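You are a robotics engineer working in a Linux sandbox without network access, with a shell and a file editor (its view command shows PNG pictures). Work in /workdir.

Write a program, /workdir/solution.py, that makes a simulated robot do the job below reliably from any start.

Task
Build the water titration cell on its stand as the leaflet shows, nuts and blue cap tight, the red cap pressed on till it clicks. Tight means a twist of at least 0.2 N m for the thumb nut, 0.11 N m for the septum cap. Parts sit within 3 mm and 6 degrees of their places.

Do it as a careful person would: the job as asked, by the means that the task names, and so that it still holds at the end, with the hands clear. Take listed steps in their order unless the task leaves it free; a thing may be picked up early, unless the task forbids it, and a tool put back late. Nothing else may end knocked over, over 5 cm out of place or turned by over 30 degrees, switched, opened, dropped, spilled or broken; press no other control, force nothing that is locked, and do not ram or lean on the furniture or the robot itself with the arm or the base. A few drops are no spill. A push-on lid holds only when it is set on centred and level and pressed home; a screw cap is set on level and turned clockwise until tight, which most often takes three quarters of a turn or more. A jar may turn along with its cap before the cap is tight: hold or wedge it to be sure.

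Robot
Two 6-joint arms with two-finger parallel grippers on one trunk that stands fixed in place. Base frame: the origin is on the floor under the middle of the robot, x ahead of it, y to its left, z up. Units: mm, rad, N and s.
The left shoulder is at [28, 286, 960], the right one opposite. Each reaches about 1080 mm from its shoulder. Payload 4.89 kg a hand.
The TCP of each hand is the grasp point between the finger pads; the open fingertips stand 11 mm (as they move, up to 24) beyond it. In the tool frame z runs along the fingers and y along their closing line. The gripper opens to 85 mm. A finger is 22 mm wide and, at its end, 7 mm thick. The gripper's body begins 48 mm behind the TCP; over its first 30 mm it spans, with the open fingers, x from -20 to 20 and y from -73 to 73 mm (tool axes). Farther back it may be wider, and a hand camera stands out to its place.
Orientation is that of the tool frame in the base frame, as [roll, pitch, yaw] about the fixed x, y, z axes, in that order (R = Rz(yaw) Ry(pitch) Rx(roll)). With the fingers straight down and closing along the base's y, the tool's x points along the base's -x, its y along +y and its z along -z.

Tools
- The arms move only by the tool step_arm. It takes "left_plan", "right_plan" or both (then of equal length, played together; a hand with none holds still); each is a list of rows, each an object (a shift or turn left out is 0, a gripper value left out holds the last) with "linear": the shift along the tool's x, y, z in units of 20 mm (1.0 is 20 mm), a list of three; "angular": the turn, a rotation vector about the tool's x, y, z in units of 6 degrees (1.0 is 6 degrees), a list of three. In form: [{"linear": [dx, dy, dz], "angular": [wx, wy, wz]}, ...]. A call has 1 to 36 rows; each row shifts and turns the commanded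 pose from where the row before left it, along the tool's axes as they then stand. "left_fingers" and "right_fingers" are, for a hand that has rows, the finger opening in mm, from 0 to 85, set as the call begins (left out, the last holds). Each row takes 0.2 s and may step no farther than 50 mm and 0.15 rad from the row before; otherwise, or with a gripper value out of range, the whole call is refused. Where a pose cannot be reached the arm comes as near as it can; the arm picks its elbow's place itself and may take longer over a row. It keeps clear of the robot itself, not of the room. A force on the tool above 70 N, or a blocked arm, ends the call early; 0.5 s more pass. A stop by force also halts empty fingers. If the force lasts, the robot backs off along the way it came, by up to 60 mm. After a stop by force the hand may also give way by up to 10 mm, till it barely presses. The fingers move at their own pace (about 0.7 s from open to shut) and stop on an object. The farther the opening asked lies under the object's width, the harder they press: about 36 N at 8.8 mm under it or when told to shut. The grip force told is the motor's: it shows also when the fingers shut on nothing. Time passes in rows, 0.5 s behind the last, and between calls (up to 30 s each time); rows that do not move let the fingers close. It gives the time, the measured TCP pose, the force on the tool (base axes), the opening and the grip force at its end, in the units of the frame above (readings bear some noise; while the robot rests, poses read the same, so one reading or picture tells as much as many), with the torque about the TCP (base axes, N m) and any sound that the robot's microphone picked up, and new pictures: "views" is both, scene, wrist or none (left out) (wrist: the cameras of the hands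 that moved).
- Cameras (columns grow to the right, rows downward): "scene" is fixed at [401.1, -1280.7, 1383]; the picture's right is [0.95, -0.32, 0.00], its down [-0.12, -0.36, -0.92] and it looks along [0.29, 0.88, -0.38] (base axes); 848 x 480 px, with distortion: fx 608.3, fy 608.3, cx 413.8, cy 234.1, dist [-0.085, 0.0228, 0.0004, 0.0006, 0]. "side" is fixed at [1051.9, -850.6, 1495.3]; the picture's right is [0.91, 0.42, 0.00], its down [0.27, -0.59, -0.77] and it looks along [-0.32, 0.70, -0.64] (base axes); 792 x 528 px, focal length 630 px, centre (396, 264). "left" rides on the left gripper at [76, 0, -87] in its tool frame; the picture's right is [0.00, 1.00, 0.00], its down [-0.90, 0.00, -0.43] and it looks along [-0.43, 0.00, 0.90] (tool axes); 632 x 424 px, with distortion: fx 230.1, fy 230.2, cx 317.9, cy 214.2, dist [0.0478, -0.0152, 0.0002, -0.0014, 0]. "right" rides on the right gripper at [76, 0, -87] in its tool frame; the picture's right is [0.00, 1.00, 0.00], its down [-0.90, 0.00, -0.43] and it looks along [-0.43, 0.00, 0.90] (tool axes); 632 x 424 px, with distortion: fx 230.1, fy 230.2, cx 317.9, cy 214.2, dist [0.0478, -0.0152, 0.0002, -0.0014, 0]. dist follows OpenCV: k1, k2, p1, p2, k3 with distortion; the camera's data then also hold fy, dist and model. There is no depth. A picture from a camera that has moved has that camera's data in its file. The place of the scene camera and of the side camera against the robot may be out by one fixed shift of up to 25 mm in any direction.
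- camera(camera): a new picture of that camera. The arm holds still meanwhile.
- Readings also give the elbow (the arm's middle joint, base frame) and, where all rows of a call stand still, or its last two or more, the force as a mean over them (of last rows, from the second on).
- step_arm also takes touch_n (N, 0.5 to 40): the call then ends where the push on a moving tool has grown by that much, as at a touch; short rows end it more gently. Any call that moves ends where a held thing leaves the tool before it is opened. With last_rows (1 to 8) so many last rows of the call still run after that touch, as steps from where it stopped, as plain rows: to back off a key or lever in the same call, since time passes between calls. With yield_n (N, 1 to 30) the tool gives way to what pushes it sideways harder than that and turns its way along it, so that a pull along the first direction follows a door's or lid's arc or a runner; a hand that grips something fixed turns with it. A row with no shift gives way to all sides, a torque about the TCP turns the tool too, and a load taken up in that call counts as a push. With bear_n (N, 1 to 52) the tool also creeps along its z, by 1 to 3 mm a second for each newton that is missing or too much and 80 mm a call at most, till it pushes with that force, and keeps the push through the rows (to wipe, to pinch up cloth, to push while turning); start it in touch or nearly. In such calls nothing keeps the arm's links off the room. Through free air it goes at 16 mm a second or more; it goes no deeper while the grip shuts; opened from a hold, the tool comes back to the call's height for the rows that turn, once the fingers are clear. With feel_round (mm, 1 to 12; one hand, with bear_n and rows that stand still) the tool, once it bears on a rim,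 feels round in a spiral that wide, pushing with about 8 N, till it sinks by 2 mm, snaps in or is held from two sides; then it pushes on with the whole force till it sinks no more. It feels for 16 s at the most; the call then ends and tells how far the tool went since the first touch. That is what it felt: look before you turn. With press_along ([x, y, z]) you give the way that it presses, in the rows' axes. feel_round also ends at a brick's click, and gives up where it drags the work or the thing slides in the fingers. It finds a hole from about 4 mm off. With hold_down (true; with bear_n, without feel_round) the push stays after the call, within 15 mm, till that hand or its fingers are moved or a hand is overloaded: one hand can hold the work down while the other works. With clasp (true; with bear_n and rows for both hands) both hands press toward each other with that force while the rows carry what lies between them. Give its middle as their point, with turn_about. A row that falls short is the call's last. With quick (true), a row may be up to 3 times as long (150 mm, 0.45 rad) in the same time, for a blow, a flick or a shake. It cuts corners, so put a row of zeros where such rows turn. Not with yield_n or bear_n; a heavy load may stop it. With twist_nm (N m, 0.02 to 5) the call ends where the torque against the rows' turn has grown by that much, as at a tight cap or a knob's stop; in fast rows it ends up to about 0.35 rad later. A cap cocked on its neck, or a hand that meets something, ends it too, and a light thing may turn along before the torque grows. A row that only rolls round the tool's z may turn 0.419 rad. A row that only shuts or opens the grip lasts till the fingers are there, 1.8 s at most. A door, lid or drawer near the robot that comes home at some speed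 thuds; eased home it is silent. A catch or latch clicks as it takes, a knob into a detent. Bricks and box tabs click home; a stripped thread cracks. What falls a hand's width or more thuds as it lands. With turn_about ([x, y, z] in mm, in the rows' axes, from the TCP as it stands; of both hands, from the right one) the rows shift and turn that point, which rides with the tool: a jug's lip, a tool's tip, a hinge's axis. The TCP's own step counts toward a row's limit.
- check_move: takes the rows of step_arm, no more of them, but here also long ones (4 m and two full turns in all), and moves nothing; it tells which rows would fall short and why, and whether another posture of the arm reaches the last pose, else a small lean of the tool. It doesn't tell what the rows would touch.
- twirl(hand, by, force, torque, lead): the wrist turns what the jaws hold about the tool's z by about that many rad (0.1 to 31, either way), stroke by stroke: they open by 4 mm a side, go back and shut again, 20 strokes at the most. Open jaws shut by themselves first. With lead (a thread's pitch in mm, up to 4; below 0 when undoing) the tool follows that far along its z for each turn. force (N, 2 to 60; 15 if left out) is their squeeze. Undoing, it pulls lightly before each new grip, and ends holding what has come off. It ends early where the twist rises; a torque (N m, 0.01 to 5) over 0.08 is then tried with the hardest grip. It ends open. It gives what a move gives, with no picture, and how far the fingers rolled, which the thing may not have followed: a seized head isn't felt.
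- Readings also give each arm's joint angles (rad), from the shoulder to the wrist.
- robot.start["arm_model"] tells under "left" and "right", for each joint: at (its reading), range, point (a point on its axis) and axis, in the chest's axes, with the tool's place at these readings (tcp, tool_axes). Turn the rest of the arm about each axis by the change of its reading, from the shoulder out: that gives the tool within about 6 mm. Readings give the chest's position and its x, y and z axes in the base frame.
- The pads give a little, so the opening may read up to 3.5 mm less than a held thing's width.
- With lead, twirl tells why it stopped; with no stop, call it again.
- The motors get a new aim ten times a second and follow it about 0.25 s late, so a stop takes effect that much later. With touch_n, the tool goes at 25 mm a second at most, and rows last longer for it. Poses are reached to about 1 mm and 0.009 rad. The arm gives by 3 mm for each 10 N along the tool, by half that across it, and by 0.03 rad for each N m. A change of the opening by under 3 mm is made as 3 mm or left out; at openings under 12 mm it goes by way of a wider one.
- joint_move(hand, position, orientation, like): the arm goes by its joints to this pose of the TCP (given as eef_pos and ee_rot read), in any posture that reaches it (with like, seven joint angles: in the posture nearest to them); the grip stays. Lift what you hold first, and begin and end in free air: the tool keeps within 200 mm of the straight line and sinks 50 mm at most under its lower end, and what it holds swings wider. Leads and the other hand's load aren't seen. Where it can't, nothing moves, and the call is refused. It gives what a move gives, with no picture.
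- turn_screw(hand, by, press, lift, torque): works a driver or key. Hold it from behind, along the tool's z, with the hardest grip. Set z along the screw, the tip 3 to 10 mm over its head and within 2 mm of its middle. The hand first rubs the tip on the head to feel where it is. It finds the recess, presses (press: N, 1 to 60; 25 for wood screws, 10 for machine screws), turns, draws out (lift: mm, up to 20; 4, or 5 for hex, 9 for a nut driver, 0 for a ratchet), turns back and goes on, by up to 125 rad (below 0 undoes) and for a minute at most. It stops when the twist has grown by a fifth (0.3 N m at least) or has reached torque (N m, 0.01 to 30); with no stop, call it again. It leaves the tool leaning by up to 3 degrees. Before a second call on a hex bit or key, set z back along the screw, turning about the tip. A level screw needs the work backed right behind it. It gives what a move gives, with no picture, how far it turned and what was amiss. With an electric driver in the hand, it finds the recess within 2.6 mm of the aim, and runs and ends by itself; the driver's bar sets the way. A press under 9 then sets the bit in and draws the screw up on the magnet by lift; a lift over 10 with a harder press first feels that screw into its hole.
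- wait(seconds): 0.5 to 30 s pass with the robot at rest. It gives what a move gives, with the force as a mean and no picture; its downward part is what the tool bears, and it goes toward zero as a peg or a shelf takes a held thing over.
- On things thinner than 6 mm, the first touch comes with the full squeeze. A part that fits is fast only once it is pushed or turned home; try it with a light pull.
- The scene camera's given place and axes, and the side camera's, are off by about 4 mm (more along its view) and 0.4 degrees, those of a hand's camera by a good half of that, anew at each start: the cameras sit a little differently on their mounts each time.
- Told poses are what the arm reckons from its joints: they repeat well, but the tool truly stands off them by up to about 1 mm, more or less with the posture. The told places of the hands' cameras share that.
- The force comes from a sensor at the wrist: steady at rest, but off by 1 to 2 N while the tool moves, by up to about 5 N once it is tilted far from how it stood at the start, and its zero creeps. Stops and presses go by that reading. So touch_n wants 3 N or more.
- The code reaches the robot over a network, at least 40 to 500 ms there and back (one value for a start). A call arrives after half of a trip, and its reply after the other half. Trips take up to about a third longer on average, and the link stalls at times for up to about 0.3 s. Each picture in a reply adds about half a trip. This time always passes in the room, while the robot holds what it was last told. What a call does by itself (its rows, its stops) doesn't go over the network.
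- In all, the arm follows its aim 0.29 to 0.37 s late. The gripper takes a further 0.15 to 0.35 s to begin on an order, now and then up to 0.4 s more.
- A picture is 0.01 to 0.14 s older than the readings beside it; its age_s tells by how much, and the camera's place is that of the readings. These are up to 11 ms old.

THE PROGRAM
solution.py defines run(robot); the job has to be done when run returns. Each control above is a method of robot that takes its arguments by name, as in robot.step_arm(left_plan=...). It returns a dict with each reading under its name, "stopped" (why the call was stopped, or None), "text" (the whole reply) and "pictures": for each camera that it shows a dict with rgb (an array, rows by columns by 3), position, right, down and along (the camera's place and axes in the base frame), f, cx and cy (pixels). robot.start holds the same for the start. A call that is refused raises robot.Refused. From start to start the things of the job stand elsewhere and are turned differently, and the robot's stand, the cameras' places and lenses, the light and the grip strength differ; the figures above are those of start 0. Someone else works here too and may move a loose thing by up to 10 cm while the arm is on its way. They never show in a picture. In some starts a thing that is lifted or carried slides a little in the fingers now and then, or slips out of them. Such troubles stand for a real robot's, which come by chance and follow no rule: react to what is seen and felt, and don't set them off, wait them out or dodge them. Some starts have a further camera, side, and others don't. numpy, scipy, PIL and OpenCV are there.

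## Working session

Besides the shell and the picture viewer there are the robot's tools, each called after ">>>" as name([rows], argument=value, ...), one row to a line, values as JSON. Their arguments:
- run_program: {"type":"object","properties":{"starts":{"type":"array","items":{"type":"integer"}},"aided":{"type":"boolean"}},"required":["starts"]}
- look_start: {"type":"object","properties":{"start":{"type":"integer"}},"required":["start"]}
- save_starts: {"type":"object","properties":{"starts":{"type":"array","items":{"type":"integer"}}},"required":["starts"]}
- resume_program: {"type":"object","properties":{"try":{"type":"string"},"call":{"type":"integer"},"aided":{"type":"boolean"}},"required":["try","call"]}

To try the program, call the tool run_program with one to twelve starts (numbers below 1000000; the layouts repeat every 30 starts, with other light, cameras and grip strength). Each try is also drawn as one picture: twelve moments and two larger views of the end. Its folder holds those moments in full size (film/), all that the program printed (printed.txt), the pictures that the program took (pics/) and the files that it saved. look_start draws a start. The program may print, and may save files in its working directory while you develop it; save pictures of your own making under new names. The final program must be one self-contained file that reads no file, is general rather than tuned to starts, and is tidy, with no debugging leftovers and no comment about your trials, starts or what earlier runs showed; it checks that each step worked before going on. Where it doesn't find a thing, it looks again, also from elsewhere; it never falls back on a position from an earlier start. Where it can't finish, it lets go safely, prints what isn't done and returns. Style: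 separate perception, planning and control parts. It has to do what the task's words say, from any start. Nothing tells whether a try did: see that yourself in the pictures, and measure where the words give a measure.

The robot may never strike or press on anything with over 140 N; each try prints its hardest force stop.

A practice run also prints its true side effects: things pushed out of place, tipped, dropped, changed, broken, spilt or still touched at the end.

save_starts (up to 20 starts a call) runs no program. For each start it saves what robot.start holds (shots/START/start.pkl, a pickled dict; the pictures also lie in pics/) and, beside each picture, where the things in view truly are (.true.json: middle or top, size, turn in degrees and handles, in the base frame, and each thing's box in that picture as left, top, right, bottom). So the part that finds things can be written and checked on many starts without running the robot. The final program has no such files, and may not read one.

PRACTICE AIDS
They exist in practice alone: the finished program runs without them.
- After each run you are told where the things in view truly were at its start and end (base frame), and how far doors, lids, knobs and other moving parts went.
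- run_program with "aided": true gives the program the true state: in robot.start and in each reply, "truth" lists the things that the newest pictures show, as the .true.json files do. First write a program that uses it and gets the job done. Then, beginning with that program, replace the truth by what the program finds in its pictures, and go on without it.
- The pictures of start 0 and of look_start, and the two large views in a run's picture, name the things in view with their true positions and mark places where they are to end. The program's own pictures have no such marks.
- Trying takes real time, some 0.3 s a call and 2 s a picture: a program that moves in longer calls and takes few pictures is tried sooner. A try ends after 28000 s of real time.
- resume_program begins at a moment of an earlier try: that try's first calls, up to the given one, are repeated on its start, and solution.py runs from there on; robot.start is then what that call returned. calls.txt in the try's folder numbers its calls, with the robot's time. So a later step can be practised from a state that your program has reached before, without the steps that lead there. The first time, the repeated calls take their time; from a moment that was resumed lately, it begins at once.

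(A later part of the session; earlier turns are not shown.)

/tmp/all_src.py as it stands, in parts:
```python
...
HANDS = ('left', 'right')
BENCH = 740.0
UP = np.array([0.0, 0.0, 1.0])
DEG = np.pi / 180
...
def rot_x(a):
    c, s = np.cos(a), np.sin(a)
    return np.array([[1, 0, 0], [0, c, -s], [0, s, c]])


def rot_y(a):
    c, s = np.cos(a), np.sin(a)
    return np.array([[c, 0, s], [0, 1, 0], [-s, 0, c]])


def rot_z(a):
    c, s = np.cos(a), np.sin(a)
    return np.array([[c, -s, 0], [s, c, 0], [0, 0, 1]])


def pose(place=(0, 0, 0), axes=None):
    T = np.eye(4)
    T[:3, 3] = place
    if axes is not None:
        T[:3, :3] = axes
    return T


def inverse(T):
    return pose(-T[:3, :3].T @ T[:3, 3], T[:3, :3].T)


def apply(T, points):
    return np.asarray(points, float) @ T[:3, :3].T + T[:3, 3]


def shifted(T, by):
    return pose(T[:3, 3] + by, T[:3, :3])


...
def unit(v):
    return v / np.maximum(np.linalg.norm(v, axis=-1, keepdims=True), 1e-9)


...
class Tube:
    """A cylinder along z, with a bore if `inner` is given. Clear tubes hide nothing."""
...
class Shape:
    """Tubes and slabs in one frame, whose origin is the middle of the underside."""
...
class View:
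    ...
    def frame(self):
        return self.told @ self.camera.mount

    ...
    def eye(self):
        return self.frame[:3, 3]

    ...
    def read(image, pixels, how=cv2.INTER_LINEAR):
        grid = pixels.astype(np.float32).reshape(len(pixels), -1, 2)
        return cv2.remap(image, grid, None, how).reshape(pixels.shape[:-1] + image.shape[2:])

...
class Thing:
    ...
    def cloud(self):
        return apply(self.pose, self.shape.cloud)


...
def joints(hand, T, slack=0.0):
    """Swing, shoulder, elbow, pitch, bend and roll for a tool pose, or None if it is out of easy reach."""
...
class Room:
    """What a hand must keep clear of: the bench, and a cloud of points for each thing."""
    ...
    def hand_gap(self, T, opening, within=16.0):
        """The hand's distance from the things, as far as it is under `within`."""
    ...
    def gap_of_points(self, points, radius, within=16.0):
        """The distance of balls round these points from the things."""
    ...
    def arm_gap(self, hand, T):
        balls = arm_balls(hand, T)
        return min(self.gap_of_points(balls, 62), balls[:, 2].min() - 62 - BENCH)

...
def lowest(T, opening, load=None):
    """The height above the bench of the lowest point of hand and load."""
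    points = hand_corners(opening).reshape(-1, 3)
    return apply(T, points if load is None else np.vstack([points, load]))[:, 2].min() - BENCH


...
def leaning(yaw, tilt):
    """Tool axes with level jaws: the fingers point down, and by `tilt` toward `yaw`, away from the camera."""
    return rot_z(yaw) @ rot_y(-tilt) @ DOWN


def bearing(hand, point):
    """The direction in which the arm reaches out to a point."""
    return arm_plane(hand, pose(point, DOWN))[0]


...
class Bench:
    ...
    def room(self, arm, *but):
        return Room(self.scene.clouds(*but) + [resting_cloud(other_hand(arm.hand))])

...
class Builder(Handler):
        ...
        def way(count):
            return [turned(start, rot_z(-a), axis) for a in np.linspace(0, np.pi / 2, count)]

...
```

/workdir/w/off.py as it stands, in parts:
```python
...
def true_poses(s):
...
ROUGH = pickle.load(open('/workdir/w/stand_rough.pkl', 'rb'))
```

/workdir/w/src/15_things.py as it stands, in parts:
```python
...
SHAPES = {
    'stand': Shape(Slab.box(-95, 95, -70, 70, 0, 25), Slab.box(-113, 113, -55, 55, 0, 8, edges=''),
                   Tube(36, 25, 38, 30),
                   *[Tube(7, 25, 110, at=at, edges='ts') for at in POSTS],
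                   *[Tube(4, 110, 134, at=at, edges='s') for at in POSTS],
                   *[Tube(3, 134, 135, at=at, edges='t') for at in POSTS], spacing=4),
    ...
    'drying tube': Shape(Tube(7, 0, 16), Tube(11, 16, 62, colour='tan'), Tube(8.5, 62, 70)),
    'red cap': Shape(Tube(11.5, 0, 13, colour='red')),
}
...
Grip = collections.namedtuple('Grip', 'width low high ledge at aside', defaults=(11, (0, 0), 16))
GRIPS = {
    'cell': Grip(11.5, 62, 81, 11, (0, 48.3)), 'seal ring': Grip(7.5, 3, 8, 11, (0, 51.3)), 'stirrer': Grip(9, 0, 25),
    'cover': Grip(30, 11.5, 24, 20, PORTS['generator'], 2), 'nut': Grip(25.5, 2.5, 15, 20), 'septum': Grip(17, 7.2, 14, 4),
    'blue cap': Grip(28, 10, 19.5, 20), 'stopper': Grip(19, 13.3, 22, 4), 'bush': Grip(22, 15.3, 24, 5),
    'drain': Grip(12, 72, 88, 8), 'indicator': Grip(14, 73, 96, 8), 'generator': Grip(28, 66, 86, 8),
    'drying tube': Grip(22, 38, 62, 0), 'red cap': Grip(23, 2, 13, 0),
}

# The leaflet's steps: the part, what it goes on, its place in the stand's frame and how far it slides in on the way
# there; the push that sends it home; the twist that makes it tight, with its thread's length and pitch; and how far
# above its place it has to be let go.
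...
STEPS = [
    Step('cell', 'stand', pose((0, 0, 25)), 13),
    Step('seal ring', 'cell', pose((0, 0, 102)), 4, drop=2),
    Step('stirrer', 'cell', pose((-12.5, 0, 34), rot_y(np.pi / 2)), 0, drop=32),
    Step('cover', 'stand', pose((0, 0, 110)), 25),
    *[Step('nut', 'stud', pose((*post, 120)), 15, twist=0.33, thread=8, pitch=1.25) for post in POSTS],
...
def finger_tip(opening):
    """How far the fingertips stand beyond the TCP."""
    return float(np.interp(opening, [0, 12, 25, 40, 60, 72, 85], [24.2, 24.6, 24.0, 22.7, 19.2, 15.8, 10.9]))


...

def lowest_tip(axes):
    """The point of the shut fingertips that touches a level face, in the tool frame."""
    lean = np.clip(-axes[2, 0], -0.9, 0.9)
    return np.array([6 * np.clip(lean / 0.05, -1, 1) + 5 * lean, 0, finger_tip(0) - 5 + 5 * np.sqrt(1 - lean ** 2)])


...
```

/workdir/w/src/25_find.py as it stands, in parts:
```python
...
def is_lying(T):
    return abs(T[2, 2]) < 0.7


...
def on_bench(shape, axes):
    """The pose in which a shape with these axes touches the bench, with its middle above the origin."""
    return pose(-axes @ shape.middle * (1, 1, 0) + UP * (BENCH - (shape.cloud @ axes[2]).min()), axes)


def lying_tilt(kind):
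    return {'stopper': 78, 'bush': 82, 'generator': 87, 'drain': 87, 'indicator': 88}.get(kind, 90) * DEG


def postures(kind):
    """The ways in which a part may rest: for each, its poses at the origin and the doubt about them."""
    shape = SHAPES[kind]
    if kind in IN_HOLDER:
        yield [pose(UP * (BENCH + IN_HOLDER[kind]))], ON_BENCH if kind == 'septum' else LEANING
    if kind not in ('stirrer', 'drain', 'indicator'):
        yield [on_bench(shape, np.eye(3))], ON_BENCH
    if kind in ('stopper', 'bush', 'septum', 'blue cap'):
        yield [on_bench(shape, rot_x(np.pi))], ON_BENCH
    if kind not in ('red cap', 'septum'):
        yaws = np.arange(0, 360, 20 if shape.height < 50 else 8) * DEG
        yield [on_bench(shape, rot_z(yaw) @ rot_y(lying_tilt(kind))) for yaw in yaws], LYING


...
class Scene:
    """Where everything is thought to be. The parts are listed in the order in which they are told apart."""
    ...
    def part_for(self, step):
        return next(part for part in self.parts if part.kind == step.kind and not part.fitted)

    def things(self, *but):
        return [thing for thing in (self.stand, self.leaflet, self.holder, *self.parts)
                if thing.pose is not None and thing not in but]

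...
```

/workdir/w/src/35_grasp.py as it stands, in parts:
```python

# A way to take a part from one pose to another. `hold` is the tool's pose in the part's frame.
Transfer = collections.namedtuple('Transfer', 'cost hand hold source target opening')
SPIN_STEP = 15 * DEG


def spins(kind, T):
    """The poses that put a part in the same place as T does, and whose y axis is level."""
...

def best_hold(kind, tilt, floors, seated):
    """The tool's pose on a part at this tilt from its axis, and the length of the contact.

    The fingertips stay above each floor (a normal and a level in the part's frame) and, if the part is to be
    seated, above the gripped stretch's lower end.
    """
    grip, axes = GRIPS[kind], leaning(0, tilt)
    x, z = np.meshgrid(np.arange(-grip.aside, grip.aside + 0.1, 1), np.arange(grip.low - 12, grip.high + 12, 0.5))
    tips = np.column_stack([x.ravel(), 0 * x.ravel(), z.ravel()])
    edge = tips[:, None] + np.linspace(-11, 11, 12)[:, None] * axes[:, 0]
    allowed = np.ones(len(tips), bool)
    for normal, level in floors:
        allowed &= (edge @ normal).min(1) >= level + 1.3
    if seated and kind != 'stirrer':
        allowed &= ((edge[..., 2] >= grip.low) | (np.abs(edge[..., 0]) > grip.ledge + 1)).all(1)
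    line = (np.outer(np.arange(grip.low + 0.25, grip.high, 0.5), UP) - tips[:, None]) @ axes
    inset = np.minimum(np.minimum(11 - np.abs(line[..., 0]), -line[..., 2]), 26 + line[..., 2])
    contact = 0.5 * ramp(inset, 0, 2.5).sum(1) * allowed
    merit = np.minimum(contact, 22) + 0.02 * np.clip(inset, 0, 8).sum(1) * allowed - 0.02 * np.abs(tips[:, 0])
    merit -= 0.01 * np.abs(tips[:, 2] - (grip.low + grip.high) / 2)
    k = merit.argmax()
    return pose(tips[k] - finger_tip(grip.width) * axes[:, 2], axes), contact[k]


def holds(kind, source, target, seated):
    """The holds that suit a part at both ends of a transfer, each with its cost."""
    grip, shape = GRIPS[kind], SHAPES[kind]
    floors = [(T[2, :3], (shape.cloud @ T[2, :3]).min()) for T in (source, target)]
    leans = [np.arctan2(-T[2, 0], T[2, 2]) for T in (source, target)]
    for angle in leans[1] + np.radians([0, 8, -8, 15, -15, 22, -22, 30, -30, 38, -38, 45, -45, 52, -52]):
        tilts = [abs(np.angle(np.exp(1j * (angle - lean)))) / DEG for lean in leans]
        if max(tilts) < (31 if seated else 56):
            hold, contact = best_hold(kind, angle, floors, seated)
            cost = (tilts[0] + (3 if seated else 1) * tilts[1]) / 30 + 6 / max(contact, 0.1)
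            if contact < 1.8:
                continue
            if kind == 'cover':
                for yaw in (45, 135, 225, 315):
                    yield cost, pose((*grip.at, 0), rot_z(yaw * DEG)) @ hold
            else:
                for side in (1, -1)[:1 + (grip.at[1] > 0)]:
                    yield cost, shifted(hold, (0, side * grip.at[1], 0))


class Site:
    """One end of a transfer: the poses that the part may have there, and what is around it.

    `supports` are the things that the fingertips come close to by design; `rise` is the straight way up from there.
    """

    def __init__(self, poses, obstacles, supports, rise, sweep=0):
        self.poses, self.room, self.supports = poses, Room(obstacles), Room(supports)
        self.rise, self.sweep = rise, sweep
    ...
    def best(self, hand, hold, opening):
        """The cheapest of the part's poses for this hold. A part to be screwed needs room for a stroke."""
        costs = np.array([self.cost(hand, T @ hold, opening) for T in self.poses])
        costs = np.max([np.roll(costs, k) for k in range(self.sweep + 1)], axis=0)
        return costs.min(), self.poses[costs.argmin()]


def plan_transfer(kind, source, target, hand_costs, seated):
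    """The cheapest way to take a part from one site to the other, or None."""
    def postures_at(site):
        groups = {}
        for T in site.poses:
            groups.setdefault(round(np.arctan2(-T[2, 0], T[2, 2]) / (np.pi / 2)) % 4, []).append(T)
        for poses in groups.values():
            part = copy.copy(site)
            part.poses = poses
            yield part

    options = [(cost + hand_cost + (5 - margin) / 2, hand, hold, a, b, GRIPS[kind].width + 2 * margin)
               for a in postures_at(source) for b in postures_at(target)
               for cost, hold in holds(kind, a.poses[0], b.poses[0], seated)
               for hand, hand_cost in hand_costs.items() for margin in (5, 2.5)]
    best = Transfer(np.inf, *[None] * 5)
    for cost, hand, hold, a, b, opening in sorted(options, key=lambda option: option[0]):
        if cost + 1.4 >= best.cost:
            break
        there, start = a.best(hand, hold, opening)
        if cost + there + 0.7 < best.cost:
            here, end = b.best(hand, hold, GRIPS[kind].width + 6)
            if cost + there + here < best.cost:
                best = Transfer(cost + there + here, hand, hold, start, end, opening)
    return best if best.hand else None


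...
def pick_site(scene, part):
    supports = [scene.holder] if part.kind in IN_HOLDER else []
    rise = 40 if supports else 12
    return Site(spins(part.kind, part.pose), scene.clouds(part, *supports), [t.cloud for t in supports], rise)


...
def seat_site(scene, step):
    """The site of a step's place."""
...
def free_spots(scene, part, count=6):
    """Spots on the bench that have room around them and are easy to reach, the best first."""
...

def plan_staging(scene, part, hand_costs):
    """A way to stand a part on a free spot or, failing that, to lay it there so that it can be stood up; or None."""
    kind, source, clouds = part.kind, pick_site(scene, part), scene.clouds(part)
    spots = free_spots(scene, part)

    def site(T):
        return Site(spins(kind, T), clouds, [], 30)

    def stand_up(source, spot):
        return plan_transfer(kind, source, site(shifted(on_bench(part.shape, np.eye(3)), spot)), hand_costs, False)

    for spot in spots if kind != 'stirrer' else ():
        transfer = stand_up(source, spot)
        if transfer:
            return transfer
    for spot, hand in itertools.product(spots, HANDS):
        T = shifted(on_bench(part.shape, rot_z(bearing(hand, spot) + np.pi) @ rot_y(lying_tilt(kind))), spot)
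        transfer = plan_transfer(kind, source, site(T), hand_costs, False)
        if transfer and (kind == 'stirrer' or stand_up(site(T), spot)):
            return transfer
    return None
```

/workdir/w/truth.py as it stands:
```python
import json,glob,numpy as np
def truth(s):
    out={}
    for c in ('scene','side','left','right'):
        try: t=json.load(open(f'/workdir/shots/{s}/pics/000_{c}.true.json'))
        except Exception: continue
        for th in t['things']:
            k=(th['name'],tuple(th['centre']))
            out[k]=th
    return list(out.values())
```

```bash
cd /workdir/w && python3 - <<'E'
p='src/15_things.py'; s=open(p).read()
s=s.replace("""    'drying tube': Grip(22, 38, 62, 0), 'red cap': Grip(23, 2, 13, 0),
}
""","""    'drying tube': Grip(22, 38, 62, 0), 'red cap': Grip(23, 2, 13, 0),
}
SPARE_GRIPS = {'drying tube': Grip(22, 16, 34), 'generator': Grip(21, 25, 48), 'indicator': Grip(8, 35, 57)}
CANNOT_STAND = ('stirrer', 'drain', 'indicator')
""")
s=s.replace("""def lowest_tip(axes):
    \"\"\"The point of the shut fingertips that touches a level face, in the tool frame.\"\"\"""","""def lowest_tip(axes, opening=0):
    \"\"\"The point between the fingertips that touches a level face, in the tool frame.\"\"\"""")
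s=s.replace("0, finger_tip(0) - 5 + 5","0, finger_tip(opening) - 5 + 5")
s=s.replace("'red cap': Shape(Tube(11.5, 0, 13, colour='red')),","'red cap': Shape(Tube(11.5, 0, 8, 8.7, colour='red', edges='bjs'), Tube(11.5, 8, 13, colour='red', edges='ts')),")
open(p,'w').write(s)

p='src/35_grasp.py'; s=open(p).read()
s=s.replace("""# A way to take a part from one pose to another. `hold` is the tool's pose in the part's frame.
Transfer = collections.namedtuple('Transfer', 'cost hand hold source target opening')""","""# A way to take a part from one pose to another. `hold` is the tool's pose in the part's frame, `width` the part's
# width between the pads and `opening` that of the jaws on the way down to it.
Transfer = collections.namedtuple('Transfer', 'cost hand hold source target width opening')""")
s=s.replace("def best_hold(kind, tilt, floors, seated):","def best_hold(grip, tilt, floors, seated):")
s=s.replace("    grip, axes = GRIPS[kind], leaning(0, tilt)\n","    axes = leaning(0, tilt)\n")
s=s.replace("    if seated and kind != 'stirrer':\n","    if seated:\n")
a=s.index('def holds('); b=s.index('class Site:')
s=s[:a]+'''def holds(kind, grip, source, target, seated):
    """The holds across a part that suit it at both ends of a transfer, each with its cost and width."""
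    floors = [(T[2, :3], (SHAPES[kind].cloud @ T[2, :3]).min() - air)
              for T, air in ((source, 0), (target, 0 if seated else target[2, 3] - on_bench(SHAPES[kind], target[:3, :3])[2, 3]))]
    leans = [np.arctan2(-T[2, 0], T[2, 2]) for T in (source, target)]
    for angle in leans[1] + np.radians([0, 8, -8, 15, -15, 22, -22, 30, -30, 38, -38, 45, -45, 52, -52]):
        tilts = [abs(np.angle(np.exp(1j * (angle - lean)))) / DEG for lean in leans]
        if max(tilts) > (31 if seated and kind not in CANNOT_STAND else 56):
            continue
        hold, contact = best_hold(grip, angle, floors, seated and kind != 'stirrer')
        if contact < 1.8:
            continue
        cost = (tilts[0] + (3 if seated else 1) * tilts[1]) / 30 + 6 / contact
        if kind == 'cover':
            for yaw in (45, 135, 225, 315):
                yield cost, pose((*grip.at, 0), rot_z(yaw * DEG)) @ hold, grip.width
        else:
            for side in (1, -1)[:1 + (grip.at[1] > 0)]:
                yield cost, shifted(hold, (0, side * grip.at[1], 0)), grip.width


def end_holds(kind, source):
    """The holds on the two ends of a lying part."""
    shape = SHAPES[kind]
    width = np.ptp(shape.cloud @ source[:3, :3].T @ unit(source[:3, 2] * (1, 1, 0)))
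    for tilt, aside in itertools.product((0, 15, -15), (0, 7, -7)) if width < 72 else ():
        axes = leaning(np.arctan2(source[1, 1], source[0, 1]), tilt * DEG)
        tip = apply(source, shape.middle + (0, aside, 0))
        tip[2] = BENCH + 1 + 11 * np.sin(abs(tilt) * DEG)
        hold = inverse(source) @ pose(tip - finger_tip(width) * axes[:, 2], axes)
        yield 2 + abs(tilt) / 15 + abs(aside) / 7, hold, width


def all_holds(kind, source, target, seated):
    """A lying part that is only moved to another spot may also be held in a spare way."""
    yield from holds(kind, GRIPS[kind], source, target, seated)
    if not seated and is_lying(source) and source[2, 0] * target[2, 0] > 0.5:
        yield from end_holds(kind, source)
        if kind in SPARE_GRIPS:
            yield from holds(kind, SPARE_GRIPS[kind], source, target, seated)


'''+s[b:]
s=s.replace("""hand, hold, a, b, GRIPS[kind].width + 2 * margin)""","""hand, hold, a, b, width, width + 2 * margin)""")
s=s.replace("for cost, hold in holds(kind, a.poses[0], b.poses[0], seated)","for cost, hold, width in all_holds(kind, a.poses[0], b.poses[0], seated)")
s=s.replace("Transfer(np.inf, *[None] * 5)","Transfer(np.inf, *[None] * 6)")
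s=s.replace("for cost, hand, hold, a, b, opening in sorted","for cost, hand, hold, a, b, width, opening in sorted")
s=s.replace("b.best(hand, hold, GRIPS[kind].width + 6)","b.best(hand, hold, width + 6)")
s=s.replace("hand, hold, start, end, opening)","hand, hold, start, end, width, opening)")
a=s.index('def plan_staging(')
s=s[:a]+'''def plan_fitting(scene, step, hand_costs):
    """A way to take a step's part straight to its place, or None."""
    return plan_transfer(step.kind, pick_site(scene, scene.part_for(step)), seat_site(scene, step), hand_costs, True)


def plan_staging(scene, step, hand_costs):
    """A way to stand a step's part on a free spot or else to lay it there, so that it can be taken on; or None."""
    part = scene.part_for(step)
    kind, source, clouds, spots = part.kind, pick_site(scene, part), scene.clouds(part), free_spots(scene, part)

    def site(axes, spot):
        return Site(spins(kind, shifted(on_bench(part.shape, axes), spot)), clouds, [], 30)

    def take_on(source, spot):
        if kind in CANNOT_STAND:
            return plan_transfer(kind, source, seat_site(scene, step), hand_costs, True)
        return plan_transfer(kind, source, site(np.eye(3), spot), hand_costs, False)

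    for spot in spots if kind not in CANNOT_STAND else ():
        transfer = take_on(source, spot)
        if transfer:
            return transfer
    for yaw, spot, hand in itertools.product((180, 135, 225), spots, HANDS):
        axes = rot_z(bearing(hand, spot) + yaw * DEG) @ rot_y(lying_tilt(kind))
        transfer = plan_transfer(kind, source, site(axes, spot + UP * 6 * (part.pose[2, 2] < -0.7)), hand_costs, False)
        if transfer and take_on(site(axes, spot), spot):
            return transfer
    return None
'''
open(p,'w').write(s)

p='src/25_find.py'; s=open(p).read()
s=s.replace("""    def things(self, *but):""","""    def before(self, step):
        \"\"\"The scene as it will be when this step is due.\"\"\"
        scene = copy.copy(self)
        scene.parts = [copy.copy(part) for part in self.parts]
        for earlier in itertools.takewhile(lambda other: other is not step, STEPS[sum(part.fitted for part in self.parts):]):
            part = scene.part_for(earlier)
            part.pose, part.fitted = self.stand.pose @ earlier.place, True
        return scene

    def things(self, *but):""")
s=s.replace("    if kind not in ('stirrer', 'drain', 'indicator'):","    if kind not in CANNOT_STAND:")
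open(p,'w').write(s)
E
cat > t16.py <<'E'
from off import *
def scene_of(s):
    sc=Scene(); S=ROUGH[s].copy(); 
    if s!=25: S=pose((round((S[0,3]-20)/50)*50+20,round((S[1,3]-20)/50)*50+20,740),rot_z(-np.pi/2))
    else: S=pose((594,-495,740),rot_z(-135*DEG))
    sc.stand.pose=S; sc.leaflet.pose=S@pose((0,225,0),rot_x(64*DEG)); TP=true_poses(s)
    for t in [sc.holder]+sc.parts:
        for i,(k,T,tl) in enumerate(TP):
            if k==t.kind: t.pose=T; del TP[i]; break
    if sc.holder.pose is None:
        T=sc['indicator'].pose; sc.holder.pose=T@pose((-23,-24,-4))
    return sc
def tilts(tr): return '/'.join(f'{np.arcsin(-(T@tr.hold)[2,0])/DEG:.0f}' for T in (tr.source,tr.target))
HC={'left':0,'right':0}
def stage(sc,st,p,tag=''):
    tr=plan_staging(sc,st,HC,p) if tag else plan_staging(sc,st,HC)
    if not tr: return f' {tag}{st.kind[:4].upper()}:NONE'+('' if p.pose[2,2]>.9 else '*')
    out=f' {tag}[{st.kind[:4]} {p.pose[2,2]:.0f}>{tr.target[2,2]:.0f} {tr.hand[0]}{tilts(tr)} w{tr.width:.0f} ({tr.cost:.0f})]'
    p.pose=shifted(on_bench(p.shape,tr.target[:3,:3]),apply(tr.target,p.shape.middle)*(1,1,0)); return out
if __name__=='__main__':
  for s in ([int(a) for a in sys.argv[1:]] or range(30)):
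    sc=scene_of(s); line=f'{s}:'; t0=time.time()
    for i,st in enumerate(STEPS):
        p=sc.part_for(st)
        if p.pose is None: line+=' ?'
        else:
          for n in range(4):
            tr=plan_fitting(sc,st,HC)
            if tr:
                T=tr.target@tr.hold; a=np.arcsin(-T[2,0])/DEG
                if abs(a)>20 or tr.cost>7: line+=f" {st.kind[:4]}:{tr.hand[0]}{a:.0f}"+(f'({tr.cost:.0f})' if tr.cost>7 else '')
                break
            o=stage(sc,st,p); line+=o
            if 'NONE' in o: break
        p.pose=sc.stand.pose@st.place; p.fitted=True
    print(line,f'{time.time()-t0:.0f}s',flush=True)
E
(python3 t16.py 3 6 7 8 9 12 > /tmp/o1 2>&1 &) ; python3 t16.py 13 17 22 27 28; sleep 5; cat /tmp/o1
```

```text
13: nut:r30 [dryi 0>1 l38/-52 w22 (5)] 2s
17: [dryi 1>0 r-52/38 w22 (9)] [dryi 0>1 l38/-52 w22 (5)] 13s
22: NUT:NONE 40s
27: BUSH:NONE* [dryi 0>0 l-22/-22 w22 (4)] [dryi 0>1 l38/-52 w22 (5)] 12s
28: [bush -1>0 l46/-52 w22 (6)] [bush 0>1 l44/-38 w22 (5)] 3s
3: STIR:NONE* nut:r30 18s
6: STOP:NONE* 6s
7: BUSH:NONE* 15s
8: BUSH:NONE 22s
9: [bush -1>0 l46/-52 w22 (6)] [bush 0>1 l44/-38 w22 (5)] 3s
12: [bush 1>1 r15/15 w22 (7)] 7s
```

```bash
cd /workdir/w && cat > t20.py <<'E'
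from t16 import *
for s,kind in ((7,'bush'),(27,'bush'),(3,'stirrer'),(6,'stopper')):
    sc=scene_of(s)
    for st in STEPS:
        p=sc.part_for(st)
        if st.kind==kind: break
        p.pose=sc.stand.pose@st.place; p.fitted=True
    print(s,kind,'at',p.middle,'axis',p.pose[:3,2],'in stand',apply(inverse(sc.stand.pose),p.middle),[(t.kind,round(cdist(t.cloud,p.cloud).min())) for t in sc.things(p) if cdist(t.cloud,p.cloud).min()<90])
    src=pick_site(sc,p)
    if s==6: continue
    for T in src.poses:
        for hand in HANDS:
            out=[]
            for c,h,w in end_holds(kind,T):
                G=T@h; w=w+5
                hit=[t.kind[:4] for t in sc.things(p) if min(Room([t.cloud]).hand_gap(shifted(G,UP*l),w) for l in (0,12,30,55))<1.5]
                out.append(f"{'J' if joints(hand,G) is None else ''}{'A' if src.room.arm_gap(hand,G)<12 else ''}{'L' if lowest(G,w)<0.6 else ''}{'+'.join(hit)}")
            print('  ',hand,'|'.join(out))
E
python3 t20.py
```

```text
7 bush at [805.  53. 751.] axis [-0.99  0.16  0.  ] in stand [-133.  -15.   11.] [('stand', 10)]
   left |stan|||stan||stan+cove+cell+seal+nut|stan+cove+cell+seal+blue+nut|cove+cell+seal+nut
   right |stan||J|Jstan|J|stan+cove+cell+seal+nut|stan+cove+cell+seal+blue+nut|cove+cell+seal+nut
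   left cove+seal+blue+sept|cove+seal|stan+cove+seal+blue+sept|stan+cove+cell+seal+blue+sept+nut|cove+cell+seal+blue+sept+nut|stan+cove+cell+seal+blue+sept+stop+nut|||stan
   right cove+seal+blue+sept|cove+seal|stan+cove+seal+blue+sept|stan+cove+cell+seal+blue+sept+nut|cove+cell+seal+blue+sept+nut|stan+cove+cell+seal+blue+sept+stop+nut|J|J|Jstan
27 bush at [ 838. -170.  750.] axis [ 0.96 -0.14  0.24] in stand [140.  18.  10.] [('stand', 17), ('holder', 33)]
   left Jcove+nut|Jstan+cove+nut|J|J|J|J|Jstan+cove+cell+seal+nut|Jstan+cove+cell+seal+nut|Jstan+cove+nut
   right cove+nut|stan+cove+nut|||||stan+cove+cell+seal+nut|stan+cove+cell+seal+nut|stan+cove+nut
   left Jstan+cove+seal+nut|Jstan+cove+seal+nut|Jstan+cove+seal+nut|Jstan+cove+cell+seal+nut|Jstan+cove+cell+seal+nut|Jstan+cove+cell+seal+nut|Jstan+nut|Jstan+nut|Jstan+nut
   right stan+cove+seal+nut|stan+cove+seal+nut|stan+cove+seal+nut|stan+cove+cell+seal+nut|stan+cove+cell+seal+nut|stan+cove+cell+seal+nut|stan+nut|stan+nut|stan+nut
3 stirrer at [782.  190.  744.5] axis [-0.96 -0.29  0.  ] in stand [-120.   -38.     4.5] [('stand', 1)]
   left stan|stan|stan|stan|stan|stan|stan+cell+seal|stan+cell+seal|stan+cell+seal
   right Jstan|Jstan|Jstan|Jstan|Jstan|Jstan|stan+cell+seal|stan+cell+seal|Jstan+cell+seal
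   left stan+seal|stan+seal|stan+seal|stan|stan+cell|stan|stan|stan|stan
   right Jstan+seal|Jstan+seal|Jstan+seal|stan|Jstan+cell|stan|Jstan|Jstan|Jstan
6 stopper at [ 582. -225.  751.] axis [-0. -0. -1.] in stand [ 295. -188.   11.] [('red cap', 39)]
```

```bash
cd /workdir/w && python3 - <<'E'
p='src/35_grasp.py'; s=open(p).read()
s=s.replace("""    floors = [(T[2, :3], (SHAPES[kind].cloud @ T[2, :3]).min() - air)
              for T, air in ((source, 0), (target, 0 if seated else target[2, 3] - on_bench(SHAPES[kind], target[:3, :3])[2, 3]))]
""","""    floors = [(T[2, :3], (SHAPES[kind].cloud @ T[2, :3]).min() - air)
              for T, air in ((source, 0), (target, LAYING_AIR * (is_lying(target) and not seated)))]
""")
s=s.replace("SPIN_STEP = 15 * DEG\n","SPIN_STEP = 15 * DEG\nLAYING_AIR = 6  # a part that is laid down may be let go this far above the bench\n")
a=s.index("    for yaw, spot, hand in itertools.product((180, 135")
s=s[:a]+'''    tilt = np.arccos(part.pose[2, 2]) if is_lying(part.pose) else np.pi / 2
    for yaw, spot, hand in itertools.product((180, 135, 225), spots, HANDS):
        axes = rot_z(bearing(hand, spot) + yaw * DEG) @ rot_y(tilt)
        transfer = plan_transfer(kind, source, site(axes, spot + UP * LAYING_AIR), hand_costs, False)
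        if transfer and take_on(site(axes, spot), spot):
            return transfer
    return None


def plan_rolling(scene, part):
    """How to roll a lying part away from what it lies against: the hand, the pose in which its shut fingertips
    rest on the part, and their way from there. None if there is no room for that.
    """
    room, across = Room(scene.clouds(part)), unit(np.cross(UP, part.pose[:3, 2]))
    across = max((across, -across), key=lambda way: room.gap_of_points(part.cloud + 15 * way, 0, 40))
    grip = GRIPS[part.kind]
    top = apply(part.pose, UP * (grip.low + grip.high) / 2) * (1, 1, 0) + UP * part.cloud[:, 2].max()
    site = Site([], scene.clouds(part), [], 30)
    for ahead, tilt, side, hand in itertools.product((-4, 0, 4), (0, 12, -12), (1, -1), HANDS):
        axes = leaning(np.arctan2(*(side * across)[1::-1]), 0)
        axes = axes @ rot_x(tilt * DEG)
        T = pose(top + ahead * across - axes[:, 2] * finger_tip(0), axes)
        if max(site.cost(hand, shifted(T, by * across), 0) for by in (0, 30)) < np.inf:
            return hand, T, 30 * across
    return None
'''
s=s.replace('''def plan_staging(scene, step, hand_costs):
    """A way to stand a step's part on a free spot or else to lay it there, so that it can be taken on; or None."""
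    part = scene.part_for(step)
''','''def plan_staging(scene, part, step, hand_costs):
    """A way to stand a step's part on a free spot or else to lay it there, so that it can be taken on; or None."""
''')
open(p,'w').write(s)
s=open('t16.py').read()
s=s.replace("tr=plan_staging(sc,st,HC,p) if tag else plan_staging(sc,st,HC)","tr=plan_staging(sc,p,st,HC)\n    if not tr and is_lying(p.pose):\n        r=plan_rolling(sc,p)\n        if r: p.pose=shifted(p.pose,r[2]*0.45); return f' {tag}ROLL {st.kind} {r[0]}'")
s=s.replace("    for i,st in enumerate(STEPS):\n","    for st in STEPS:\n        if any(p.pose is None for p in sc.parts): break\n        fut=sc.before(st); tr=plan_fitting(fut,st,HC)\n        if not tr: line+=stage(sc,st,sc.parts[fut.parts.index(fut.part_for(st))],'early')\n    for i,st in enumerate(STEPS):\n")
open('t16.py','w').write(s)
E
(python3 t16.py $(seq 0 14) > /tmp/o1 2>&1 &) ; python3 t16.py $(seq 15 29); sleep 15; cat /tmp/o1
```

```text
15: 4s
16: 4s
17: early[dryi 1>1 r8/8 w22 (2)] 5s
18: early[dryi 0>1 l38/-52 w22 (5)] 5s
19: early[dryi 0>0 r-0/-0 w22 (2)] stir:r-8(10) [dryi 0>1 r-52/38 w22 (5)] 5s
20: early[dryi 0>1 l-38/52 w22 (5)] 4s
21: 4s
22: earlyNUT:NONE NUT:NONE 77s
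23: red :r30 5s
24: 4s
25: blue:r-30 9s
26: 5s
27: early[bush 0>0 r0/0 w28 (5)] early[dryi 0>0 l-0/-0 w22 (2)] [bush 0>1 r46/-30 w22 (5)] [dryi 0>1 l38/-52 w22 (5)] 5s
28: early[bush -1>0 r45/-45 w22 (6)] [bush 0>1 r45/-45 w22 (5)] 5s
29: 4s
0: nut:r22 dryi:r-22(11) 6s
1: 5s
2: 4s
3: earlySTIR:NONE* STIR:NONE* nut:r30 36s
4: 4s
5: nut:r22 4s
6: early[stop -1>0 r45/-45 w19 (6)] [stop 0>1 r45/-45 w19 (5)] 5s
7: early[bush 0>0 r-0/-0 w24 (5)] [bush 0>1 r45/-45 w22 (5)] 4s
8: early[bush 1>1 l15/15 w22 (3)] 5s
9: early[bush -1>0 l45/-45 w22 (6)] [bush 0>1 l45/-45 w22 (5)] 5s
10: 4s
11: 4s
12: early[bush 1>1 r-0/-0 w22 (5)] 7s
13: early[dryi 0>1 r38/-52 w22 (5)] nut:r30 4s
14: 5s
```

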